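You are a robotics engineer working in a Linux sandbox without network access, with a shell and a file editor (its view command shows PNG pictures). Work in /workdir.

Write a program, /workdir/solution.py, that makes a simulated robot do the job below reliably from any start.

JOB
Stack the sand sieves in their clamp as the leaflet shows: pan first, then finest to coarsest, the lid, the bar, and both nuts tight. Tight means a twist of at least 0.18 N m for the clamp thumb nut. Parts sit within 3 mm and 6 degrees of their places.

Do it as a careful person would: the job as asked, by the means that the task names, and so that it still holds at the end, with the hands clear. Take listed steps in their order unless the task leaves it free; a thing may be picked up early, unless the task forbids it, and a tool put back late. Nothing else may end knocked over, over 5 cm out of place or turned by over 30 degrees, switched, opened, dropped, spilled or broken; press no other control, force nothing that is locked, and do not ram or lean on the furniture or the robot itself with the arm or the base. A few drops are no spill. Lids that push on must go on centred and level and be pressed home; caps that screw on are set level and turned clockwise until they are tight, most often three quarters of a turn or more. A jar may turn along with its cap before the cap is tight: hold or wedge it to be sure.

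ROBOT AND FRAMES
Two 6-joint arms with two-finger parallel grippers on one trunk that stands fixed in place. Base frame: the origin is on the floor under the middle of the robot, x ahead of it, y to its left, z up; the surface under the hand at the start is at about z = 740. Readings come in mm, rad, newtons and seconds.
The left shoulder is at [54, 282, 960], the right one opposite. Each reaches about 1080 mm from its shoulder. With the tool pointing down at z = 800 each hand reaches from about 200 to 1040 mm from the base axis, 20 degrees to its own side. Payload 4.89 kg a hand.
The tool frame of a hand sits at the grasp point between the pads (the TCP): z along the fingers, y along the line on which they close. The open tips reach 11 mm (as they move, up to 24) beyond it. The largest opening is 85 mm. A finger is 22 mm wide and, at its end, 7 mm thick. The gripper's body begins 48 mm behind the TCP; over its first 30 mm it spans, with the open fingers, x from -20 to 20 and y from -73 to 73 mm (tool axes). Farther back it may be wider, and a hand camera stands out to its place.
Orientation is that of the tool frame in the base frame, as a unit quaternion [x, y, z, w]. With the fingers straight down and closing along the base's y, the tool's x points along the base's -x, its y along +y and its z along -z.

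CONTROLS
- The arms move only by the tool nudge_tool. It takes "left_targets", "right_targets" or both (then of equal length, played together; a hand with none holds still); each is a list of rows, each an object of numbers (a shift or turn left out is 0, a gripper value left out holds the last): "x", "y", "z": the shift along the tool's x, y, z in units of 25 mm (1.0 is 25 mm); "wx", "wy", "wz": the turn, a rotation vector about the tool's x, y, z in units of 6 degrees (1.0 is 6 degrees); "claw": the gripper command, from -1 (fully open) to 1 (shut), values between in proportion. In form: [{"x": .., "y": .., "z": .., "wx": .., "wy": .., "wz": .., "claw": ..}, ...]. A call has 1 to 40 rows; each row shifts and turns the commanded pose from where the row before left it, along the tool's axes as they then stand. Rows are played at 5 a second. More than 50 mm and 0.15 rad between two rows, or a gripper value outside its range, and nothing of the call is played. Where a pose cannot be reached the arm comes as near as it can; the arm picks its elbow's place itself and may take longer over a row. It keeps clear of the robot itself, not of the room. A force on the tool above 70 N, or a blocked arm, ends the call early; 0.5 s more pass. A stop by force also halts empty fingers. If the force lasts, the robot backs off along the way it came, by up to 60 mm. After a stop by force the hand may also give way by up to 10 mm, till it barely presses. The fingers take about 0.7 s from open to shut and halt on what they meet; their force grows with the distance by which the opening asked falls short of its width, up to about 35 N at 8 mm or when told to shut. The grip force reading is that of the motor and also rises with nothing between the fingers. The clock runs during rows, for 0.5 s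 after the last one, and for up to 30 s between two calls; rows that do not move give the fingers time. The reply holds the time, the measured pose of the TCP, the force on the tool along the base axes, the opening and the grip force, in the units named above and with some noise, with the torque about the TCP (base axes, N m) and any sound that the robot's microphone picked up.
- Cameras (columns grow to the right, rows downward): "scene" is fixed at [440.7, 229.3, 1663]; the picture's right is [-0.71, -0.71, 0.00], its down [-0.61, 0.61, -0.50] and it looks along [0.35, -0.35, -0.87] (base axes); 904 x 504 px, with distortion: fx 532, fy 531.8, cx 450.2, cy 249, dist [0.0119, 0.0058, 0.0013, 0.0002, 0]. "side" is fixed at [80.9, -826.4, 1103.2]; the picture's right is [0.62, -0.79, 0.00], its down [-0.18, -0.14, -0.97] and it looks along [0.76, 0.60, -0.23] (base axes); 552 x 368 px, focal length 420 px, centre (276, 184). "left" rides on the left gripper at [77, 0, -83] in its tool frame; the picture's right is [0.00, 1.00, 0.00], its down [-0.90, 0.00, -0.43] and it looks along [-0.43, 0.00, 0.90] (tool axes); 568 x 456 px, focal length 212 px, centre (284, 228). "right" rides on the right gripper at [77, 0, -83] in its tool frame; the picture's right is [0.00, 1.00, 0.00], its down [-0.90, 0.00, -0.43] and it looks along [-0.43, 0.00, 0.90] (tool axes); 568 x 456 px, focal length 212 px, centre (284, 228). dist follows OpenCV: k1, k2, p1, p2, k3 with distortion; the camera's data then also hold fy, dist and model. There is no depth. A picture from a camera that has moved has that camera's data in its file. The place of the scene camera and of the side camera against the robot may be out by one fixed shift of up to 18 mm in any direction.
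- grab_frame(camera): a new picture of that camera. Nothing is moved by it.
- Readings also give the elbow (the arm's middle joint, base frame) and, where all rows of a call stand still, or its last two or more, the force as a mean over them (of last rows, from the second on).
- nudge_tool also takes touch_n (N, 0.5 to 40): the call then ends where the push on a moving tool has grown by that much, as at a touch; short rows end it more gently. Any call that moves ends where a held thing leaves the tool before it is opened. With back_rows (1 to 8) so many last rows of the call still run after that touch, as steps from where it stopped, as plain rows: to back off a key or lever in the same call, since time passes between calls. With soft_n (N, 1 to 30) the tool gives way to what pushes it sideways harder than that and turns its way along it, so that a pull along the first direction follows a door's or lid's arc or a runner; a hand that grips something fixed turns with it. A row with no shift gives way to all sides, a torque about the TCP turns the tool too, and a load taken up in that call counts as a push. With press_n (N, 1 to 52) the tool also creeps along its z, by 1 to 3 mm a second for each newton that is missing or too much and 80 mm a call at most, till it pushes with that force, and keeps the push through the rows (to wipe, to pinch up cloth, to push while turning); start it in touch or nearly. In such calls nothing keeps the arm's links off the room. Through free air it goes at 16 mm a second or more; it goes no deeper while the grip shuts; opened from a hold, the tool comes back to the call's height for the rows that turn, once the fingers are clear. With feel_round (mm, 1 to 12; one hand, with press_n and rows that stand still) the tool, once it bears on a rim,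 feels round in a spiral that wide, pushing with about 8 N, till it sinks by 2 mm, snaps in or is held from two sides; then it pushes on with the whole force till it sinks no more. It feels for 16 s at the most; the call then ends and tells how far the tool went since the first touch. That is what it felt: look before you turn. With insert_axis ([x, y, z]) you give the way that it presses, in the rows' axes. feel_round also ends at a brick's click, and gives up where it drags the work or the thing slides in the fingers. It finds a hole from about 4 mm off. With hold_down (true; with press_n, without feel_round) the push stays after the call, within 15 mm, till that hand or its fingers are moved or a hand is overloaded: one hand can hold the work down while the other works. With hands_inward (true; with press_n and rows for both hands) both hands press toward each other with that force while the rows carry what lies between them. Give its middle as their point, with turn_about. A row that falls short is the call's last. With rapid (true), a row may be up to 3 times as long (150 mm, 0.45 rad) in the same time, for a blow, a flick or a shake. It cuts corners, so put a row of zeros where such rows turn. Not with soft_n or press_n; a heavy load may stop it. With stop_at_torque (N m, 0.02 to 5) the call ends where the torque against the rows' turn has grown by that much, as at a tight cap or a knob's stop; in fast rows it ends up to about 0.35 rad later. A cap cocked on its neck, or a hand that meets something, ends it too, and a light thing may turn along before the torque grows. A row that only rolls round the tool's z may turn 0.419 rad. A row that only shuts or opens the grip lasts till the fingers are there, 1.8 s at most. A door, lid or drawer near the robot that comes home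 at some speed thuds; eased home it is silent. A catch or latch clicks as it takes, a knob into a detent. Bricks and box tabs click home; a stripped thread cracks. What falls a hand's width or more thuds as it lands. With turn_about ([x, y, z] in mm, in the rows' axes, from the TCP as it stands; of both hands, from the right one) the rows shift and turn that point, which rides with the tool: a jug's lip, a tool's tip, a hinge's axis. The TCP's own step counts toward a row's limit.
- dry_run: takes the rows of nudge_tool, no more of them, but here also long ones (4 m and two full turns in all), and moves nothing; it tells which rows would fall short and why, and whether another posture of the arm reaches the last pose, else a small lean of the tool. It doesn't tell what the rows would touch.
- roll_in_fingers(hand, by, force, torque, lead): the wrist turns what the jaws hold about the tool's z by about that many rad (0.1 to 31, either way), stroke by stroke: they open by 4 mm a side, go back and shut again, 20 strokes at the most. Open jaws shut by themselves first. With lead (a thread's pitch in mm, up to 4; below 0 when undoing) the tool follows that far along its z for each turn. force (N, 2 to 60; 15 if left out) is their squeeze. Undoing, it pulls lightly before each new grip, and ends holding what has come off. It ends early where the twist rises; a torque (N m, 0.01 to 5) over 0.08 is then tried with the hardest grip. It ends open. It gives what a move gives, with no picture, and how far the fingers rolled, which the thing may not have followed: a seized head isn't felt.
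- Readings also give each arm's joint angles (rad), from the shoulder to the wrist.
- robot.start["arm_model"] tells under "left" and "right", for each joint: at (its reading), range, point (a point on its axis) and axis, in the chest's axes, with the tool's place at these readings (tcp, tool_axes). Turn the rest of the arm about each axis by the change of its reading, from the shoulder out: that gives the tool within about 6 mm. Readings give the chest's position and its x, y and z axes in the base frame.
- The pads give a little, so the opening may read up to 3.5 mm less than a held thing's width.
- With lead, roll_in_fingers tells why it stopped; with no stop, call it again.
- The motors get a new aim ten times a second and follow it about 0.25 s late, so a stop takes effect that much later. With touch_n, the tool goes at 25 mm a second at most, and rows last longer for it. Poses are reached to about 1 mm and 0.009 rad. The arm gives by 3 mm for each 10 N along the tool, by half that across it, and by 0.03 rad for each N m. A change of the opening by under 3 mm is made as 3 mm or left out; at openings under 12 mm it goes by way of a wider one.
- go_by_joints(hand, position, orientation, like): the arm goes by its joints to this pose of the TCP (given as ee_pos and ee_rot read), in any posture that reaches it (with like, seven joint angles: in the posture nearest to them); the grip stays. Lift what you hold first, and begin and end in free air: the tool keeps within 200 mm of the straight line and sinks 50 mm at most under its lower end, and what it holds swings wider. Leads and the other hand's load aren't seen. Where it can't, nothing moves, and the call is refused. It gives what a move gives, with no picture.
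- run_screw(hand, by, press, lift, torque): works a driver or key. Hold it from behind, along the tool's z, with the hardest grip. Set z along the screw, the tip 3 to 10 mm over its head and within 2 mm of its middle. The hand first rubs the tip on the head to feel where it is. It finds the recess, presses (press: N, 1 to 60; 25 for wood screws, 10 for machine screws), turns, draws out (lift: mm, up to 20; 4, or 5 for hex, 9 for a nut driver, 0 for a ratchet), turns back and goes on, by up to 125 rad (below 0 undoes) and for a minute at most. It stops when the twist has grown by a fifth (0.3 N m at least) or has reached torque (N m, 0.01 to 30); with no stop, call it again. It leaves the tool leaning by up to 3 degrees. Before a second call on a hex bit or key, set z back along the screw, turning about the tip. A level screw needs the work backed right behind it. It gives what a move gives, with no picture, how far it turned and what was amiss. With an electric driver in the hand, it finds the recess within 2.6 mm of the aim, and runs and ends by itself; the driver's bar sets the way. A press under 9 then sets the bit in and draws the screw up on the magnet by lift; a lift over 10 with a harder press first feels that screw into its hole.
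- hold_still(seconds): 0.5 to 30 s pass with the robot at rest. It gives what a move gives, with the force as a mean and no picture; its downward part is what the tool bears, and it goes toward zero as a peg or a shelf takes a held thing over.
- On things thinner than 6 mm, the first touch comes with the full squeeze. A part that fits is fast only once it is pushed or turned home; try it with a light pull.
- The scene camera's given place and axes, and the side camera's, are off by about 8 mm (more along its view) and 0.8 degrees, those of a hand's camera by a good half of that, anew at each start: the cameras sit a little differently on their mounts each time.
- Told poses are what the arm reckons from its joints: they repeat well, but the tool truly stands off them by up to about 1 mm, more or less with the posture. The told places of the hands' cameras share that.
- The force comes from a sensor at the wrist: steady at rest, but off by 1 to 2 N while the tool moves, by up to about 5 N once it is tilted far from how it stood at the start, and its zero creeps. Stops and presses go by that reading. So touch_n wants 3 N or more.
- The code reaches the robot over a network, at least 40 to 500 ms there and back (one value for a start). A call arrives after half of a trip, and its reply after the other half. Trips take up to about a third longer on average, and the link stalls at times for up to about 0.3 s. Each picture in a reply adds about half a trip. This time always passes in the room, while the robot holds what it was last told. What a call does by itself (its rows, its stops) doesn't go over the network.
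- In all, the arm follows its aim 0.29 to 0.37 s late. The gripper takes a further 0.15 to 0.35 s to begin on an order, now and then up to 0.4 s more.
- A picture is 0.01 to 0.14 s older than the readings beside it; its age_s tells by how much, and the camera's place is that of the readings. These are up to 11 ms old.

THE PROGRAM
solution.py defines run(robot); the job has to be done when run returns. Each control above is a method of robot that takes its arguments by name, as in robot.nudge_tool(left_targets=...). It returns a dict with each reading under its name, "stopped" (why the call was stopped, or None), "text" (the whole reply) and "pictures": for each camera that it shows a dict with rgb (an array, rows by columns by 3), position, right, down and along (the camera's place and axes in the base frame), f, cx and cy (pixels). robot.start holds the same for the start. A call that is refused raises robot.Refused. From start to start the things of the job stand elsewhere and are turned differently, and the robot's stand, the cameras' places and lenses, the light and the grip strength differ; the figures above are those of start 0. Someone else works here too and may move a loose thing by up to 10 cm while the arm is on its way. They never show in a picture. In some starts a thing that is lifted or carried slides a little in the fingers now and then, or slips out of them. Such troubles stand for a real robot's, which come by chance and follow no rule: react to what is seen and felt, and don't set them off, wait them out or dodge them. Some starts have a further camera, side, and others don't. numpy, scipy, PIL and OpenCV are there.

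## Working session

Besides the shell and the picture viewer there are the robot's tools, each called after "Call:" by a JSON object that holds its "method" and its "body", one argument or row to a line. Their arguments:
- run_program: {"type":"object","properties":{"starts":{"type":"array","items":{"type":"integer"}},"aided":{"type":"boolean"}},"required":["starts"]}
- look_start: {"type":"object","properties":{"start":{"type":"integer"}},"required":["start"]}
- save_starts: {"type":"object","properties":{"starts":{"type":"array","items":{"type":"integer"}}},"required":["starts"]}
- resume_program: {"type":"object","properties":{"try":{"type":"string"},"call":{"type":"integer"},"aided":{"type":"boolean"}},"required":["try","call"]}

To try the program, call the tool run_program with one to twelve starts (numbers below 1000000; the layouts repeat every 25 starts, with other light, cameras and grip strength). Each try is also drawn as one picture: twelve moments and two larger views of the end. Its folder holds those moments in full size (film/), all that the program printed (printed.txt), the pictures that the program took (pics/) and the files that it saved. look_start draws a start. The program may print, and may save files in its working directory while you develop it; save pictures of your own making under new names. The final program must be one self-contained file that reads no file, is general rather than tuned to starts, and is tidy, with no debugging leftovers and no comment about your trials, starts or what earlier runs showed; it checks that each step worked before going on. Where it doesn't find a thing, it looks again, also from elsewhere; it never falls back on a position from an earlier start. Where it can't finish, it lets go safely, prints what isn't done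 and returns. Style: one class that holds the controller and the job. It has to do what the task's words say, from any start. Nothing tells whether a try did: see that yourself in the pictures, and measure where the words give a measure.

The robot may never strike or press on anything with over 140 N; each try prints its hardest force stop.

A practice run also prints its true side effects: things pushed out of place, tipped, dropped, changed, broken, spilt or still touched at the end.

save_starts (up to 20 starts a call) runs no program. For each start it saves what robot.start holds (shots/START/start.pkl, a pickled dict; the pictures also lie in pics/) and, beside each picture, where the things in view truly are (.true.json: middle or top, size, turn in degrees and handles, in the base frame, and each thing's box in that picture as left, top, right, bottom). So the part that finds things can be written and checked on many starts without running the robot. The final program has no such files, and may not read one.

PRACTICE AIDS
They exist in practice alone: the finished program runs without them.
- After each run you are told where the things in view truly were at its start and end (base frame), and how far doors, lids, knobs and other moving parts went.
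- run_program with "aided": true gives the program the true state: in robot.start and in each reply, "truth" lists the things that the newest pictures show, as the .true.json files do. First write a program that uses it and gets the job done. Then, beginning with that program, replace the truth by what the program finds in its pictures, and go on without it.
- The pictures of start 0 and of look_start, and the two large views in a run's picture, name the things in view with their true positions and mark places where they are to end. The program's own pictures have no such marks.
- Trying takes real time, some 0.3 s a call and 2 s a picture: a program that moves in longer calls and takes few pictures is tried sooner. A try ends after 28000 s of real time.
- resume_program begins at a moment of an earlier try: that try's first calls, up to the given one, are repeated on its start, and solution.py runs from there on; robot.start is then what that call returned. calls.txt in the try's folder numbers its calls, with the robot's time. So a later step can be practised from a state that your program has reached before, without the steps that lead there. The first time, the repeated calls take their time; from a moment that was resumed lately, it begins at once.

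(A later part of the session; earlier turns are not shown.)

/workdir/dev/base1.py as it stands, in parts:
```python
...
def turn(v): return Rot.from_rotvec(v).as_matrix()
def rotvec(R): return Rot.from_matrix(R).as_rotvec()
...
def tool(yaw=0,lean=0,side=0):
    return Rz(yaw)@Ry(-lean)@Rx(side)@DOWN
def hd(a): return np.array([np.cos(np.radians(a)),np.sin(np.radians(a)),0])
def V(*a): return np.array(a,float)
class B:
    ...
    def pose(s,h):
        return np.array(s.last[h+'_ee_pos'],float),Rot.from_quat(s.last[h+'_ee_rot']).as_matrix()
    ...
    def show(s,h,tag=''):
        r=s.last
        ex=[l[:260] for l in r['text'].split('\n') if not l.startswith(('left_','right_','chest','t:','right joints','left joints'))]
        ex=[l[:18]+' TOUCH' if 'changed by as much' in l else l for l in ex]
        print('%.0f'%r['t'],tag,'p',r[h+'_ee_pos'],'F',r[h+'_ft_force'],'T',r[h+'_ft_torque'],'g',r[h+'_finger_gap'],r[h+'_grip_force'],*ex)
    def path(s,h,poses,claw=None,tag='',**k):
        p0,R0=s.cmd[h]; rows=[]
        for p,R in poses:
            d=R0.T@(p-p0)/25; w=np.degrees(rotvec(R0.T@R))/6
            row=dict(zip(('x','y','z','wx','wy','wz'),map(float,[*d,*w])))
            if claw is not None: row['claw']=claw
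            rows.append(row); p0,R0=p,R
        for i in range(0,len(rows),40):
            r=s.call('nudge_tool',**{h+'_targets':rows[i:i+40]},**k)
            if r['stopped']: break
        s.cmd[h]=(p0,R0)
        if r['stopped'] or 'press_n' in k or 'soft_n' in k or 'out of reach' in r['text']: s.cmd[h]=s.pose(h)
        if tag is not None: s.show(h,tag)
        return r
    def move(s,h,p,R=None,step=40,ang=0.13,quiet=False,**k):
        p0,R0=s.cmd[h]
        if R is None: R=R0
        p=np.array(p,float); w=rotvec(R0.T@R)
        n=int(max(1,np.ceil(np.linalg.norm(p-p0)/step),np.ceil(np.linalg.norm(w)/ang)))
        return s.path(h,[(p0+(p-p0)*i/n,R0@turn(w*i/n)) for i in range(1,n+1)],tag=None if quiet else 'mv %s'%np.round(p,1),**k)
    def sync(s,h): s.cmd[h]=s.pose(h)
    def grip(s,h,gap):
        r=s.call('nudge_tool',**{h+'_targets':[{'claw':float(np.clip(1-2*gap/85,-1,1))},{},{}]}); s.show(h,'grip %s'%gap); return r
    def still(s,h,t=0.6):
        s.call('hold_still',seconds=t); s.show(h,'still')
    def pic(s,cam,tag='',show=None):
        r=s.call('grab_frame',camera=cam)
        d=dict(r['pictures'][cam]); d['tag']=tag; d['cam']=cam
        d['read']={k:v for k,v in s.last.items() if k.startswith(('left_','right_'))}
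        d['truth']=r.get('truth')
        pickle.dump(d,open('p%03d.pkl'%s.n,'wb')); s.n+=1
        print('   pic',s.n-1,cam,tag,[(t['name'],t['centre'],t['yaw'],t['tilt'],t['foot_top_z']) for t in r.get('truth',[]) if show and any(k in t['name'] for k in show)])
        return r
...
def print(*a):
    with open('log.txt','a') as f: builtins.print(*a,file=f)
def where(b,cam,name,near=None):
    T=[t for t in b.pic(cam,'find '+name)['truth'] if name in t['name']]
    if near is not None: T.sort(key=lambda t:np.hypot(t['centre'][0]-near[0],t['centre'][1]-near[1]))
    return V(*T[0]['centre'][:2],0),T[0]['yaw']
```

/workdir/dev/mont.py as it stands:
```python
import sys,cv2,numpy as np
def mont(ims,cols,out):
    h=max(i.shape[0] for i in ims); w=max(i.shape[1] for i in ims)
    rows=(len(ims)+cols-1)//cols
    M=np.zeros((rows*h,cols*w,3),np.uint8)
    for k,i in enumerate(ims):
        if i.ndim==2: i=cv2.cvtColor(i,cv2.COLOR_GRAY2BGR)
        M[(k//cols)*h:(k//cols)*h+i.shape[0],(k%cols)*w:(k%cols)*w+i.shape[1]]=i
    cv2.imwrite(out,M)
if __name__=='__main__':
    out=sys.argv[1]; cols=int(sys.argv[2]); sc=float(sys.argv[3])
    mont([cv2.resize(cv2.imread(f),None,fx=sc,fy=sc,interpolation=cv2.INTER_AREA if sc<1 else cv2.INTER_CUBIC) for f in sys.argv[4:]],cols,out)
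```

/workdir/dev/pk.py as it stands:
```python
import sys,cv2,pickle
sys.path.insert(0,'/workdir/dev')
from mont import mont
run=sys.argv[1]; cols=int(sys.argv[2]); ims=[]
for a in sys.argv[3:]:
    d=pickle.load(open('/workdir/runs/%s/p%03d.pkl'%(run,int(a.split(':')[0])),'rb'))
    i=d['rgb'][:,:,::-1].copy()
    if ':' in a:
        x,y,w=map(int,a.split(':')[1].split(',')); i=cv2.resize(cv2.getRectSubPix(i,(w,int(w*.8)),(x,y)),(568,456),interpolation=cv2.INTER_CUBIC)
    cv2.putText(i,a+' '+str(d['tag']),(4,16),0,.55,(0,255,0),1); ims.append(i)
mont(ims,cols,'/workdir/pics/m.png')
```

```bash
cd /workdir; grep -v 'find\|still' runs/007_start0/log.txt | sed -n '11,200p' | sed "s/('sieve clamp', \[865.0, -200.0, 841.0\], -90.0, 0, \[740.0, 942.0\]), //; s/\.0,/,/g; s/\.0\]/]/g; s/T \[[^]]*\]//; s/mv \[[^]]*\]/mv/" | grep -v 'grip 16\|grip 40'| cut -c1-220
```

```text
41 mv p [835.9, -41.3, 833.2] F [0.2, 0.2, -0.2]  g 26.0 0.1 stopped in row 1 ( TOUCH
43 grip 0 p [835.8, -40.7, 834.3] F [0.1, 0.1, -0.1]  g 0.0 28.0
   pic 6 right lifted [('blue sieve', [883, -27, 757], 89, 0, [740, 774])]
51 mv p [816.7, -198.2, 834.2] F [-0.1, -0.2, 0.3]  g 0.0 28.6
   pic 7 right hover [('blue sieve', [883, -27, 757], 89, 0, [740, 774])]
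57 mv p [817, -198.8, 809.9] F [-0.1, 0.2, 2.4]  g 0.0 25.4
   pic 8 right down [('blue sieve', [883, -27, 757], 89, 0, [740, 774])]
   pic 9 right after [('blue sieve', [883, -27, 757], 89, 0, [740, 774])]
71 mv p [851, -647.7, 774.1] F [0.1, -0.1, 0.2]  g 26.0 0.0
73 grip 0 p [851, -647.7, 774] F [0, -0.1, 0.4]  g 4.3 32.2
   pic 11 right lifted [('green sieve', [899, -656, 817], 62, 0, [799, 834])]
82 mv p [816.1, -196.9, 861.9] F [0, 0.2, -0.7]  g 4.0 31.8
   pic 12 right hover [('green sieve', [865, -197, 845], 71, 0, [827, 862])]
88 mv p [816.4, -196.9, 836.9] F [0.2, -0.1, -0.2]  g 4.0 32.1
   pic 13 right down [('green sieve', [865, -196, 820], 71, 0, [803, 837])]
   pic 14 right after [('green sieve', [863, -199, 801], 72, 6, [777, 824])]
96 mv p [700.5, -401, 1006.9] F [0.5, -0.1, -0.1]  g 16.1 0.1
104 mv p [725.2, 173.4, 779.9] F [-0.5, 0.4, 0]  g 25.7 0.1
106 grip 0 p [725.1, 173.4, 780.1] F [-0.1, 0.6, 0.2]  g 3.1 30.1
   pic 16 left lifted [('yellow sieve', [757, 136, 817], -60, 0, [799, 834])]
114 mv p [799.3, 37.8, 801.4] F [-2.9, 2.8, 11]  g 5.9 33.4
   pic 17 left hover [('yellow sieve', [832, 0, 789], -61, 13, [758, 821])]
120 mv p [799.8, 38, 776.8] F [-3.6, 3.3, 13]  g 12.4 34.5
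   pic 18 left down [('yellow sieve', [827, 3, 783], -67, 37, [728, 837])]
   pic 19 left after [('yellow sieve', [832, 2, 769], -64, 17, [733, 806])]
129 mv p [638.3, 306.5, 984.9] F [0.4, 0.2, 0.1]  g 16.1 0.1
140 mv p [786.1, -13.3, 781] F [0, -0.3, 0.5]  g 26.0 0.1
142 grip 0 p [787, -12.8, 785.5] F [-1.3, -0.3, 7.4]  g 4.3 31.3
   pic 21 right lifted [('yellow sieve', [832, 2, 821], -61, 15, [792, 851])]
149 mv p [815, -199.5, 890.4] F [0.4, -0.5, -0.9]  g 4.0 31.2
   pic 22 right hover [('yellow sieve', [863, -200, 870], -81, 15, [841, 900])]
155 mv p [814.4, -199.2, 865] F [-0.1, -0.2, -0.2]  g 4.0 30.9
   pic 23 right down [('yellow sieve', [863, -200, 845], -81, 15, [816, 875])]
   pic 24 right after [('yellow sieve', [864, -203, 831], -81, 14, [801, 861])]
168 mv p [936.2, -384.4, 776.8] F [0, -0.4, 0.5]  g 26.0 0.2
170 grip 0 p [936.2, -384.4, 777] F [0.2, -0.7, 0.5]  g 3.1 30.5
   pic 26 right lifted [('red sieve', [985, -384, 817], 167, 0, [800, 834])]
177 mv p [730.7, -448.5, 791.6] F [0.3, 0, -0.3]  g 3.1 30.5
   pic 27 right hover [('red sieve', [780, -448, 771], 167, 0, [754, 788])]
181 mv p [730.6, -448.6, 776.9] F [0.2, -0.3, 0.6]  g 3.1 30.9 stopped in row 18  TOUCH
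   pic 28 right down [('red sieve', [779, -448, 757], 167, 0, [740, 774])]
   pic 29 right after [('red sieve', [779, -448, 757], 167, 0, [740, 774])]
192 mv p [730.5, -447.8, 780.1] F [-0.3, -0.1, 0.4]  g 26.0 0.0
194 grip 0 p [730.5, -447.8, 780] F [-0.2, -0.1, 0.4]  g 3.1 30.6
   pic 31 right lifted [('red sieve', [779, -448, 817], 167, 0, [800, 834])]
202 mv p [817.6, -200.3, 919] F [0.3, -0.2, -0.3]  g 3.1 30.2
   pic 32 right hover [('red sieve', [866, -200, 896], 167, 0, [878, 913])]
208 mv p [818.3, -200.3, 893.8] F [0.8, -0.3, -1.3]  g 3.1 30.4
   pic 33 right down [('red sieve', [867, -200, 871], 167, 0, [853, 888])]
   pic 34 right after [('red sieve', [868, -202, 858], 166, 14, [824, 891])]
221 mv p [720.3, -79.6, 778.9] F [0.2, -0.3, 0.1]  g 45.0 0.0
223 grip 0 p [720.3, -79.6, 779] F [0, -0.3, 0.9]  g 23.6 34.7
   pic 36 right lifted [('sieve lid', [719, -80, 814], 82, 0, [800, 827])]
231 mv p [866.1, -200.2, 946.4] F [0, -0.3, -0.6]  g 23.6 34.6
   pic 37 right hover [('sieve lid', [865, -200, 921], 82, 0, [907, 934])]
237 mv p [866.1, -200.2, 921.5] F [0.6, -0.9, 1.5]  g 23.6 34.9
   pic 38 right down [('sieve lid', [865, -200, 896], 82, 4, [879, 914])]
   pic 39 right after [('sieve lid', [875, -200, 884], 87, 27, [844, 924])]
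243 mv p [701, -400.5, 1009.6] F [0.3, -0.5, -0.2]  g 40.9 0.0
[982. -63.   0.] 84.0
247 mv p [933.9, -4.5, 885.5] F [0.6, -0.7, 0.4]  g 46.8 0.1 left hand out of reach, approached as far as the arm can: row 13 (row 13: joint 3 at its end (1 is at the shoulder); short by 30.0 mm and 0.105 rad)
   pic 41 left pre [('clamp bar', [982, -63, 757], 84, 0, [740, 774])]
248 mv p [935.3, -7.6, 877.3] F [0.8, -0.6, 1.1]  g 46.8 0.1 left hand out of reach, approached as far as the arm can: row 2 (row 2: joint 3 at its end (1 is at the shoulder); short by 11.0 mm and 0.0 rad)
251 grip 0 p [935.5, -7.9, 877.1] F [1, -0.6, 0.5]  g 0.0 25.9
252 mv p [936.1, -8.6, 876.2] F [0.7, -0.9, 0.6]  g 0.0 25.7 left hand out of reach, approached as far as the arm can: row 1 (row 1: joint 3 at its end (1 is at the shoulder); short by 37.0 mm and 0.0 rad)
   pic 42 left lifted [('clamp bar', [982, -63, 757], 84, 0, [740, 774])]
255 mv p [740.5, -72, 839.4] F [1.3, -0.6, 0.2]  g 0.0 26.0
256 mv p [740.6, -72.4, 789.6] F [0.8, -0.9, 0.9]  g 0.0 26.3
260 mv p [740.8, -72.4, 773.7] F [1, -0.3, 0.8]  g 0.0 25.7
262 grip 45 p [740.8, -72.4, 773.7] F [1, -0.1, 0.9]  g 45.3 0.0
263 mv p [740.4, -72.7, 859.3] F [0.7, 0, 0.3]  g 45.3 0.0
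   pic 43 left after [('clamp bar', [982, -63, 757], 84, 0, [740, 774])]
272 mv p [952.1, 164.5, 771.8] F [-0.3, 0.5, 0.5]  g 45.3 0.2 stopped in row 6 ( TOUCH
274 grip 0 p [952.2, 164.1, 774] F [0.1, -0.5, 1]  g 0.0 26.4 stopped in row 1 (left hand): the held thing left the tool; the commanded pose is now the measured one
   pic 45 left lifted [('clamp thumb nut', [980, 173, 747], -51, 0, [740, 754]), ('clamp thumb nut', [884, -390, 747], 132, 0, [740, 754])]
281 mv p [819.8, -0.2, 780.6] F [-0.1, -0.8, 0.3]  g 0.0 25.9
   pic 46 left hover [('clamp thumb nut', [980, 173, 747], -51, 0, [740, 754]), ('clamp thumb nut', [884, -390, 747], 132, 0, [740, 754])]
286 mv p [819.6, -0.2, 763.8] F [0.2, -0.4, 0.6]  g 0.0 25.2 stopped in row 21  TOUCH
   pic 47 left down [('clamp thumb nut', [980, 173, 747], -51, 0, [740, 754]), ('clamp thumb nut', [884, -390, 747], 132, 0, [740, 754])]
   pic 48 left after [('clamp thumb nut', [980, 173, 747], -51, 0, [740, 754]), ('clamp thumb nut', [884, -390, 747], 132, 0, [740, 754])]
294 mv p [650.5, 301.4, 999.4] F [0.2, -0.5, 0]  g 40.0 0.0
```

```bash
cd /workdir; python3 - <<'E'
s=open('dev/base1.py').read()
s=s.replace("""        if tag is not None: s.show(h,tag)
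""","""        elif np.linalg.norm(r[h+'_ft_force'])<3:
            pm,Rm=s.pose(h); e=pm-p0; k=1 if np.linalg.norm(e)>1.5 else .4
            s.cmd[h]=(p0+k*e,R0@turn(.4*rotvec(R0.T@Rm)))
        if tag is not None: s.show(h,tag)
""")
s=s.replace("""    def sync(""","""    def touch(s,h,p,step=1,n=4):
        for i in range(3):
            z0=s.pose(h)[0]
            r=s.move(h,p,step=step,touch_n=n)
            if not r['stopped'] or 'row 1 ' not in r['stopped']: break
    def sync(""")
s=s.replace("(t['name'],t['centre'],t['yaw'],t['tilt'],t['foot_top_z'])","'%s %s y%d t%d %s'%(t['name'],list(map(int,t['centre'])),t['yaw'],t['tilt'],list(map(int,t['foot_top_z'])))")
open('dev/base1.py','w').write(s)
E
cat >> dev/base1.py <<'E'
def ring(b,h,name,c,a0,dst,a1,z,side=1,high=1010,rad=48.5,gz=40,op=26,rel=16,off=(0,0,0)):
    R0=tool(a0-90*side); R1=tool(a1-90*side)
    d=V(*dst,z+gz)+rad*hd(a1)+off
    g=V(*c,740+gz)+rad*hd(a0)
    b.move(h,[g[0],g[1],max(850,b.cmd[h][0][2])],R0,claw=1-2*op/85,quiet=True)
    b.move(h,g+50*UP,R0,quiet=True)
    c,_=where(b,h,name,c); g=c+(740+gz)*UP+rad*hd(a0)
    b.move(h,g+50*UP,R0,quiet=True)
    b.move(h,g,step=10)
    b.grip(h,0)
    b.move(h,g+60*UP,step=20,quiet=True); b.pic(h,'lifted',[name])
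    b.move(h,[g[0],g[1],high],quiet=True); b.move(h,[d[0],d[1],high],R1,quiet=True)
    b.move(h,d+25*UP,quiet=True);b.move(h,d+15*UP,quiet=True); b.pic(h,'hover',[name])
    b.touch(h,d-10*UP); b.pic(h,'down',[name])
    b.grip(h,rel); b.move(h,[d[0],d[1],d[2]+40],quiet=True); b.pic(h,'after',[name])
    b.move(h,[d[0],d[1],high],quiet=True)
E
cat dev/base1.py > solution.py; cat >> solution.py <<'E'
def run(robot):
    b=B(robot); h='right'
    C=(865,-200)
    ring(b,h,'pan',(722,-262),150,C,180,752)
    b.move(h,[700,-400,1010],tool())
    ring(b,h,'blue',(883,-27),200,C,180,780)
    ring(b,h,'green',(898,-658),170,C,180,808,off=(0,2,0))
    b.move(h,[700,-400,1010],tool())
    ring(b,'left','yellow',(757,136),130,(810,0),130,740,high=850)
    b.move('left',[650,300,1000],tool())
    ring(b,h,'yellow',(810,0),200,C,180,836,off=(-2,0,0))
    ring(b,h,'red',(985,-386),180,(780,-450),180,740,high=850)
    ring(b,h,'red',(780,-450),180,C,180,864)
    ring(b,h,'lid',(719,-80),90,C,90,892,rad=0,gz=39,op=45,rel=40,high=1000)
    b.move(h,[700,-400,1010],tool())
    L='left'
    c,y=where(b,'scene','bar'); print(c,y)
    R=tool(y+180,40); g=c+760*UP+hd(y)*15; g=g+8*UP-R[:,2]*14
    b.move(L,g+60*UP+V(-0,0,0),R,claw=-0.1);b.move(L,g+50*UP+V(-0,0,0),R); b.pic(L,'pre',['bar'])
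    b.move(L,g,step=10); b.grip(L,0)
    b.move(L,g+60*UP); b.still(L); b.pic(L,'lifted',['bar'])
    d=g+V(700,-80,0)-c
    b.move(L,[900,60,840]); b.move(L,[700,60,840])
    b.move(L,d+60*UP); b.move(L,d+10*UP); b.touch(L,d-5*UP); b.grip(L,45); b.move(L,d+80*UP); b.pic(L,'after',['bar'])
    b.move('left',[650,300,1000],tool())
    b.move(h,[700,-80,1010],tool(y),claw=-.1); b.move(h,[700,-80,830])
    c,y=where(b,h,'bar'); g=c+784*UP
    b.move(h,g+40*UP,tool(y)); b.move(h,g,step=10); b.grip(h,0); b.move(h,g+200*UP); b.still(h); b.pic(h,'bar',['bar'])
    b.move(h,[865,-200,985],tool(90)); b.move(h,[865,-200,972],tool(90)); b.pic(h,'bar',['bar']); b.pic('side'); b.pic('scene')
    b.touch(h,[865,-200,935],n=6);  b.pic(h,'bar',['bar'])
    b.grip(h,40); b.move(h,[865,-200,1000]); b.pic(h,'bar',['bar'])
    b.move(h,[800,-390,1000],tool()); b.move(h,[884,-390,810],claw=-.1)
    c,y=where(b,h,'nut',(884,-390)); g=c+767*UP
    b.move(h,g+30*UP); b.move(h,g,step=10); b.grip(h,0); b.move(h,g+50*UP); b.pic(h,'nut',['nut'])
    b.move(h,[850,-390,985]); b.move(h,[865,-275,985]); b.move(h,[865,-275,975]); b.pic(h,'nut',['nut'])
E
```

```text
(no output)
```

Call:
{"method": "run_program", "body": {
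  "starts": [0],
  "aided": true
}}

```text
start 0: the program ran to its end; ended at 282 s after 205 calls; force stops 0; side effects: sieve nut1 is still touched; picture: runs/008_start0/film.png
truly, at the start (base frame, mm): sieve clamp middle [865.0, -200.0, 841.0], turned -90.0 degrees; catch pan middle [722.0, -262.0, 757.0], turned 5.0 degrees; blue sieve middle [883.0, -27.0, 757.0], turned 89.0 degrees; green sieve middle [898.0, -658.0, 757.0], turned 59.0 degrees; yellow sieve middle [757.0, 136.0, 757.0], turned -60.0 degrees; red sieve middle [985.0, -386.0, 757.0], turned 164.0 degrees; sieve lid middle [719.0, -80.0, 753.0], turned 82.0 degrees; clamp bar middle [977.0, -62.0, 757.0], turned 85.0 degrees; clamp thumb nut middle [915.0, 125.0, 747.0], turned -102.0 degrees; clamp thumb nut middle [884.0, -390.0, 747.0], turned 132.0 degrees
truly, at the end (base frame, mm): sieve clamp middle [859.0, -203.0, 846.0], turned -90.0 degrees; catch pan middle [854.0, -203.0, 774.0], turned 37.0 degrees; blue sieve middle [851.0, -203.0, 806.0], turned 74.0 degrees; green sieve middle [1022.0, -120.0, 774.0], turned -127.0 degrees; yellow sieve middle [1031.0, -221.0, 779.0], turned -113.0 degrees; red sieve middle [1035.0, -259.0, 757.0], turned 48.0 degrees; sieve lid middle [753.0, -169.0, 756.0], turned 126.0 degrees; clamp bar middle [988.0, -60.0, 757.0], turned 103.0 degrees; clamp thumb nut middle [915.0, 125.0, 747.0], turned -102.0 degrees; clamp thumb nut middle [865.0, -274.0, 956.0], turned 133.0 degrees; sieve leaflet middle [1190.0, -197.0, 873.0], turned -95.0 degrees
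```

```bash
cd /workdir; grep -v 'find\|lifted' runs/008_start0/log.txt | sed "s/T \[[^]]*\]//; s/mv \[[^]]*\]/mv/" | grep 'pic\|TOUCH\|reach\|still\|grip 0'| cut -c1-150; tail -2 runs/008_start0/calls.txt
```

```text
10 grip 0 p [679.8, -237.5, 780.2] F [0.0, -1.0, 0.2]  g 3.1 30.7
   pic 2 right hover ['catch pan [865, -199, 784] y36 t0 [766, 801]']
22 mv p [816.2, -200.5, 792.1] F [0.3, -0.2, 0.2]  g 3.1 30.1 stopped in row 19  TOUCH
   pic 3 right down ['catch pan [865, -200, 769] y35 t0 [752, 786]']
   pic 4 right after ['catch pan [865, -200, 769] y35 t0 [752, 786]']
41 grip 0 p [836.5, -39.8, 783.1] F [-3.2, 10.4, 6.3]  g 4.3 31.9
   pic 7 right hover ['blue sieve [865, -200, 809] y72 t3 [789, 829]']
53 mv p [816.5, -200.7, 830.8] F [-0.3, -0.3, 0.6]  g 4.0 31.9 stopped in row 9 ( TOUCH
   pic 8 right down ['blue sieve [865, -200, 805] y72 t3 [785, 825]']
   pic 9 right after ['blue sieve [865, -199, 801] y71 t22 [762, 839]']
68 grip 0 p [850.3, -648.8, 780.2] F [-0.2, -0.2, 0.5]  g 4.3 32.3
   pic 12 right hover ['green sieve [865, -198, 841] y70 t0 [823, 858]']
81 mv p [816.3, -197.8, 860.5] F [0.2, 0.0, 1.0]  g 4.3 32.3 stopped in row 7 ( TOUCH
   pic 13 right down ['green sieve [865, -197, 837] y70 t0 [820, 855]']
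   pic 14 right after ['green sieve [862, -198, 835] y69 t21 [798, 872]']
98 grip 0 p [725.7, 172.6, 780.6] F [0.8, 0.5, -0.2]  g 3.1 30.6
   pic 17 left hover ['yellow sieve [811, 0, 772] y-60 t0 [754, 789]']
109 mv p [779.0, 38.0, 780.4] F [0.3, 0.0, 0.6]  g 3.1 30.5 stopped in row 19  TOUCH
   pic 18 left down ['yellow sieve [811, 1, 757] y-60 t0 [740, 774]']
   pic 19 left after ['yellow sieve [811, 1, 757] y-60 t0 [740, 774]']
126 grip 0 p [765.0, -15.0, 780.1] F [0.0, 0.1, 0.4]  g 2.8 29.9
   pic 22 right hover ['yellow sieve [862, -199, 876] y-79 t1 [858, 894]']
135 mv p [814.2, -199.6, 899.1] F [0.3, 0.1, 2.1]  g 2.8 30.1 stopped in row 4 ( TOUCH
   pic 23 right down ['yellow sieve [863, -199, 876] y-79 t1 [858, 894]']
   pic 24 right after ['yellow sieve [861, -200, 868] y-85 t14 [834, 902]']
148 grip 0 p [936.8, -385.4, 779.2] F [-0.3, -0.9, 0.4]  g 3.7 30.6
   pic 27 right hover ['red sieve [781, -450, 773] y165 t0 [756, 790]']
160 mv p [731.6, -449.3, 779.2] F [0.3, -0.9, 0.8]  g 3.7 30.9 stopped in row 19  TOUCH
   pic 28 right down ['red sieve [780, -449, 757] y165 t0 [740, 774]']
   pic 29 right after ['red sieve [780, -450, 757] y165 t0 [740, 774]']
172 grip 0 p [731.2, -449.8, 779.6] F [-0.1, -0.3, 0.8]  g 3.7 30.7
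   pic 32 right hover ['red sieve [865, -200, 900] y165 t2 [881, 920]']
181 mv p [816.4, -200.4, 922.7] F [0.2, 0.1, 2.1]  g 3.7 31.0 stopped in row 4 ( TOUCH
   pic 33 right down ['red sieve [865, -200, 900] y165 t2 [880, 920]']
   pic 34 right after ['red sieve [865, -202, 895] y161 t14 [865, 925]']
196 grip 0 p [718.7, -79.9, 778.8] F [-0.2, -0.5, 0.8]  g 23.6 34.9
   pic 37 right hover ['sieve lid [866, -199, 926] y83 t27 [889, 963]']
205 mv p [864.6, -198.8, 951.0] F [-0.9, 0.0, 2.6]  g 23.6 34.5 stopped in row 4 ( TOUCH
   pic 38 right down ['sieve lid [866, -198, 926] y83 t27 [890, 963]']
   pic 39 right after ['sieve lid [795, -186, 789] y93 t68 [722, 855]']
215 mv p [941.7, -0.7, 855.1] F [1.1, -0.6, 0.3]  g 46.8 0.0 left hand out of reach, approached as far as the arm can: row 13 (row 13: joint 3 at its 
216 mv p [942.2, -1.3, 853.5] F [1.5, -0.3, 0.3]  g 46.8 0.1 left hand out of reach, approached as far as the arm can: row 1 (row 1: joint 3 at its en
   pic 41 left pre ['clamp bar [977, -62, 757] y85 t0 [740, 774]']
218 mv p [942.9, -5.1, 846.2] F [1.3, -1.1, 0.2]  g 46.8 0.2 left hand out of reach, approached as far as the arm can: row 2 (row 2: joint 3 at its en
220 grip 0 p [942.9, -5.2, 846.1] F [1.3, -0.6, 0.5]  g 0.0 25.9
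221 mv p [942.9, -5.2, 846.1] F [1.4, -0.9, 0.4]  g 0.0 26.1 left hand out of reach, approached as far as the arm can: row 1 (row 1: joint 3 at its en
222 still p [942.9, -5.2, 846.1] F [1.4, -0.8, 0.4]  g 0.0 25.5
   pic 43 left after ['clamp bar [977, -62, 757] y85 t0 [740, 774]']
246 mv p [918.0, -68.1, 833.6] F [-15.2, -14.6, 13.0]  g 46.8 0.0 right hand out of reach, approached as far as the arm can: row 6 (row 6: joint 3 at 
247 mv p [920.3, -67.9, 833.3] F [-15.1, -14.2, 16.2]  g 46.8 0.1 right hand out of reach, approached as far as the arm can: row 1 (row 1: joint 3 at 
249 grip 0 p [920.4, -67.5, 833.1] F [-15.6, -13.6, 16.4]  g 0.0 28.4
250 mv p [920.2, -67.3, 833.1] F [-13.8, -11.5, 10.5]  g 0.0 28.5 right hand out of reach, approached as far as the arm can: row 1 (row 1: joint 3 at 
251 still p [920.2, -67.3, 833.1] F [-13.8, -11.2, 10.4]  g 0.0 28.1
   pic 45 right bar ['clamp bar [977, -62, 757] y85 t0 [740, 774]']
   pic 46 right bar ['clamp bar [988, -60, 757] y103 t0 [740, 774]']
   pic 47 side  []
   pic 48 scene  []
   pic 49 right bar ['clamp bar [988, -60, 757] y103 t0 [740, 774]']
   pic 50 right bar ['clamp bar [988, -60, 757] y103 t0 [740, 774]']
276 grip 0 p [883.7, -389.8, 766.6] F [0.3, 0.1, 0.9]  g 27.3 35.0
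   pic 52 right nut ['clamp thumb nut [915, 125, 747] y-102 t0 [740, 754]', 'clamp thumb nut [884, -390, 797] y133 t1 [790, 805]']
   pic 53 right nut ['clamp thumb nut [915, 125, 747] y-102 t0 [740, 754]', 'clamp thumb nut [865, -274, 956] y133 t1 [949, 963]']
204 281.7 s nudge_tool
205 281.8 s grab_frame
```

```bash
cd /workdir; sed -n 12,18p runs/008_start0/log.txt | cut -c1-170; python3 dev/pk.py 008_start0 3 6 8 9
```

```text
39 mv [837.4 -43.6 780. ] p [837.0, -39.9, 783.2] F [-3.7, 9.1, 5.8] T [-1.49, -0.57, -0.02] g 26.0 0.0
41 grip 0 p [836.5, -39.8, 783.1] F [-3.2, 10.4, 6.3] T [-1.65, -0.41, 0.03] g 4.3 31.9
   pic 6 right lifted ['blue sieve [883, -26, 812] y92 t2 [792, 831]']
   pic 7 right hover ['blue sieve [865, -200, 809] y72 t3 [789, 829]']
53 mv [ 816.5 -200.   810. ] p [816.5, -200.7, 830.8] F [-0.3, -0.3, 0.6] T [-0.01, -0.02, 0.01] g 4.0 31.9 stopped in row 9 ( TOUCH
   pic 8 right down ['blue sieve [865, -200, 805] y72 t3 [785, 825]']
55 grip 16 p [816.6, -200.8, 830.8] F [0.3, -0.6, 0.2] T [0.1, 0.0, 0.0] g 16.1 0.2
```

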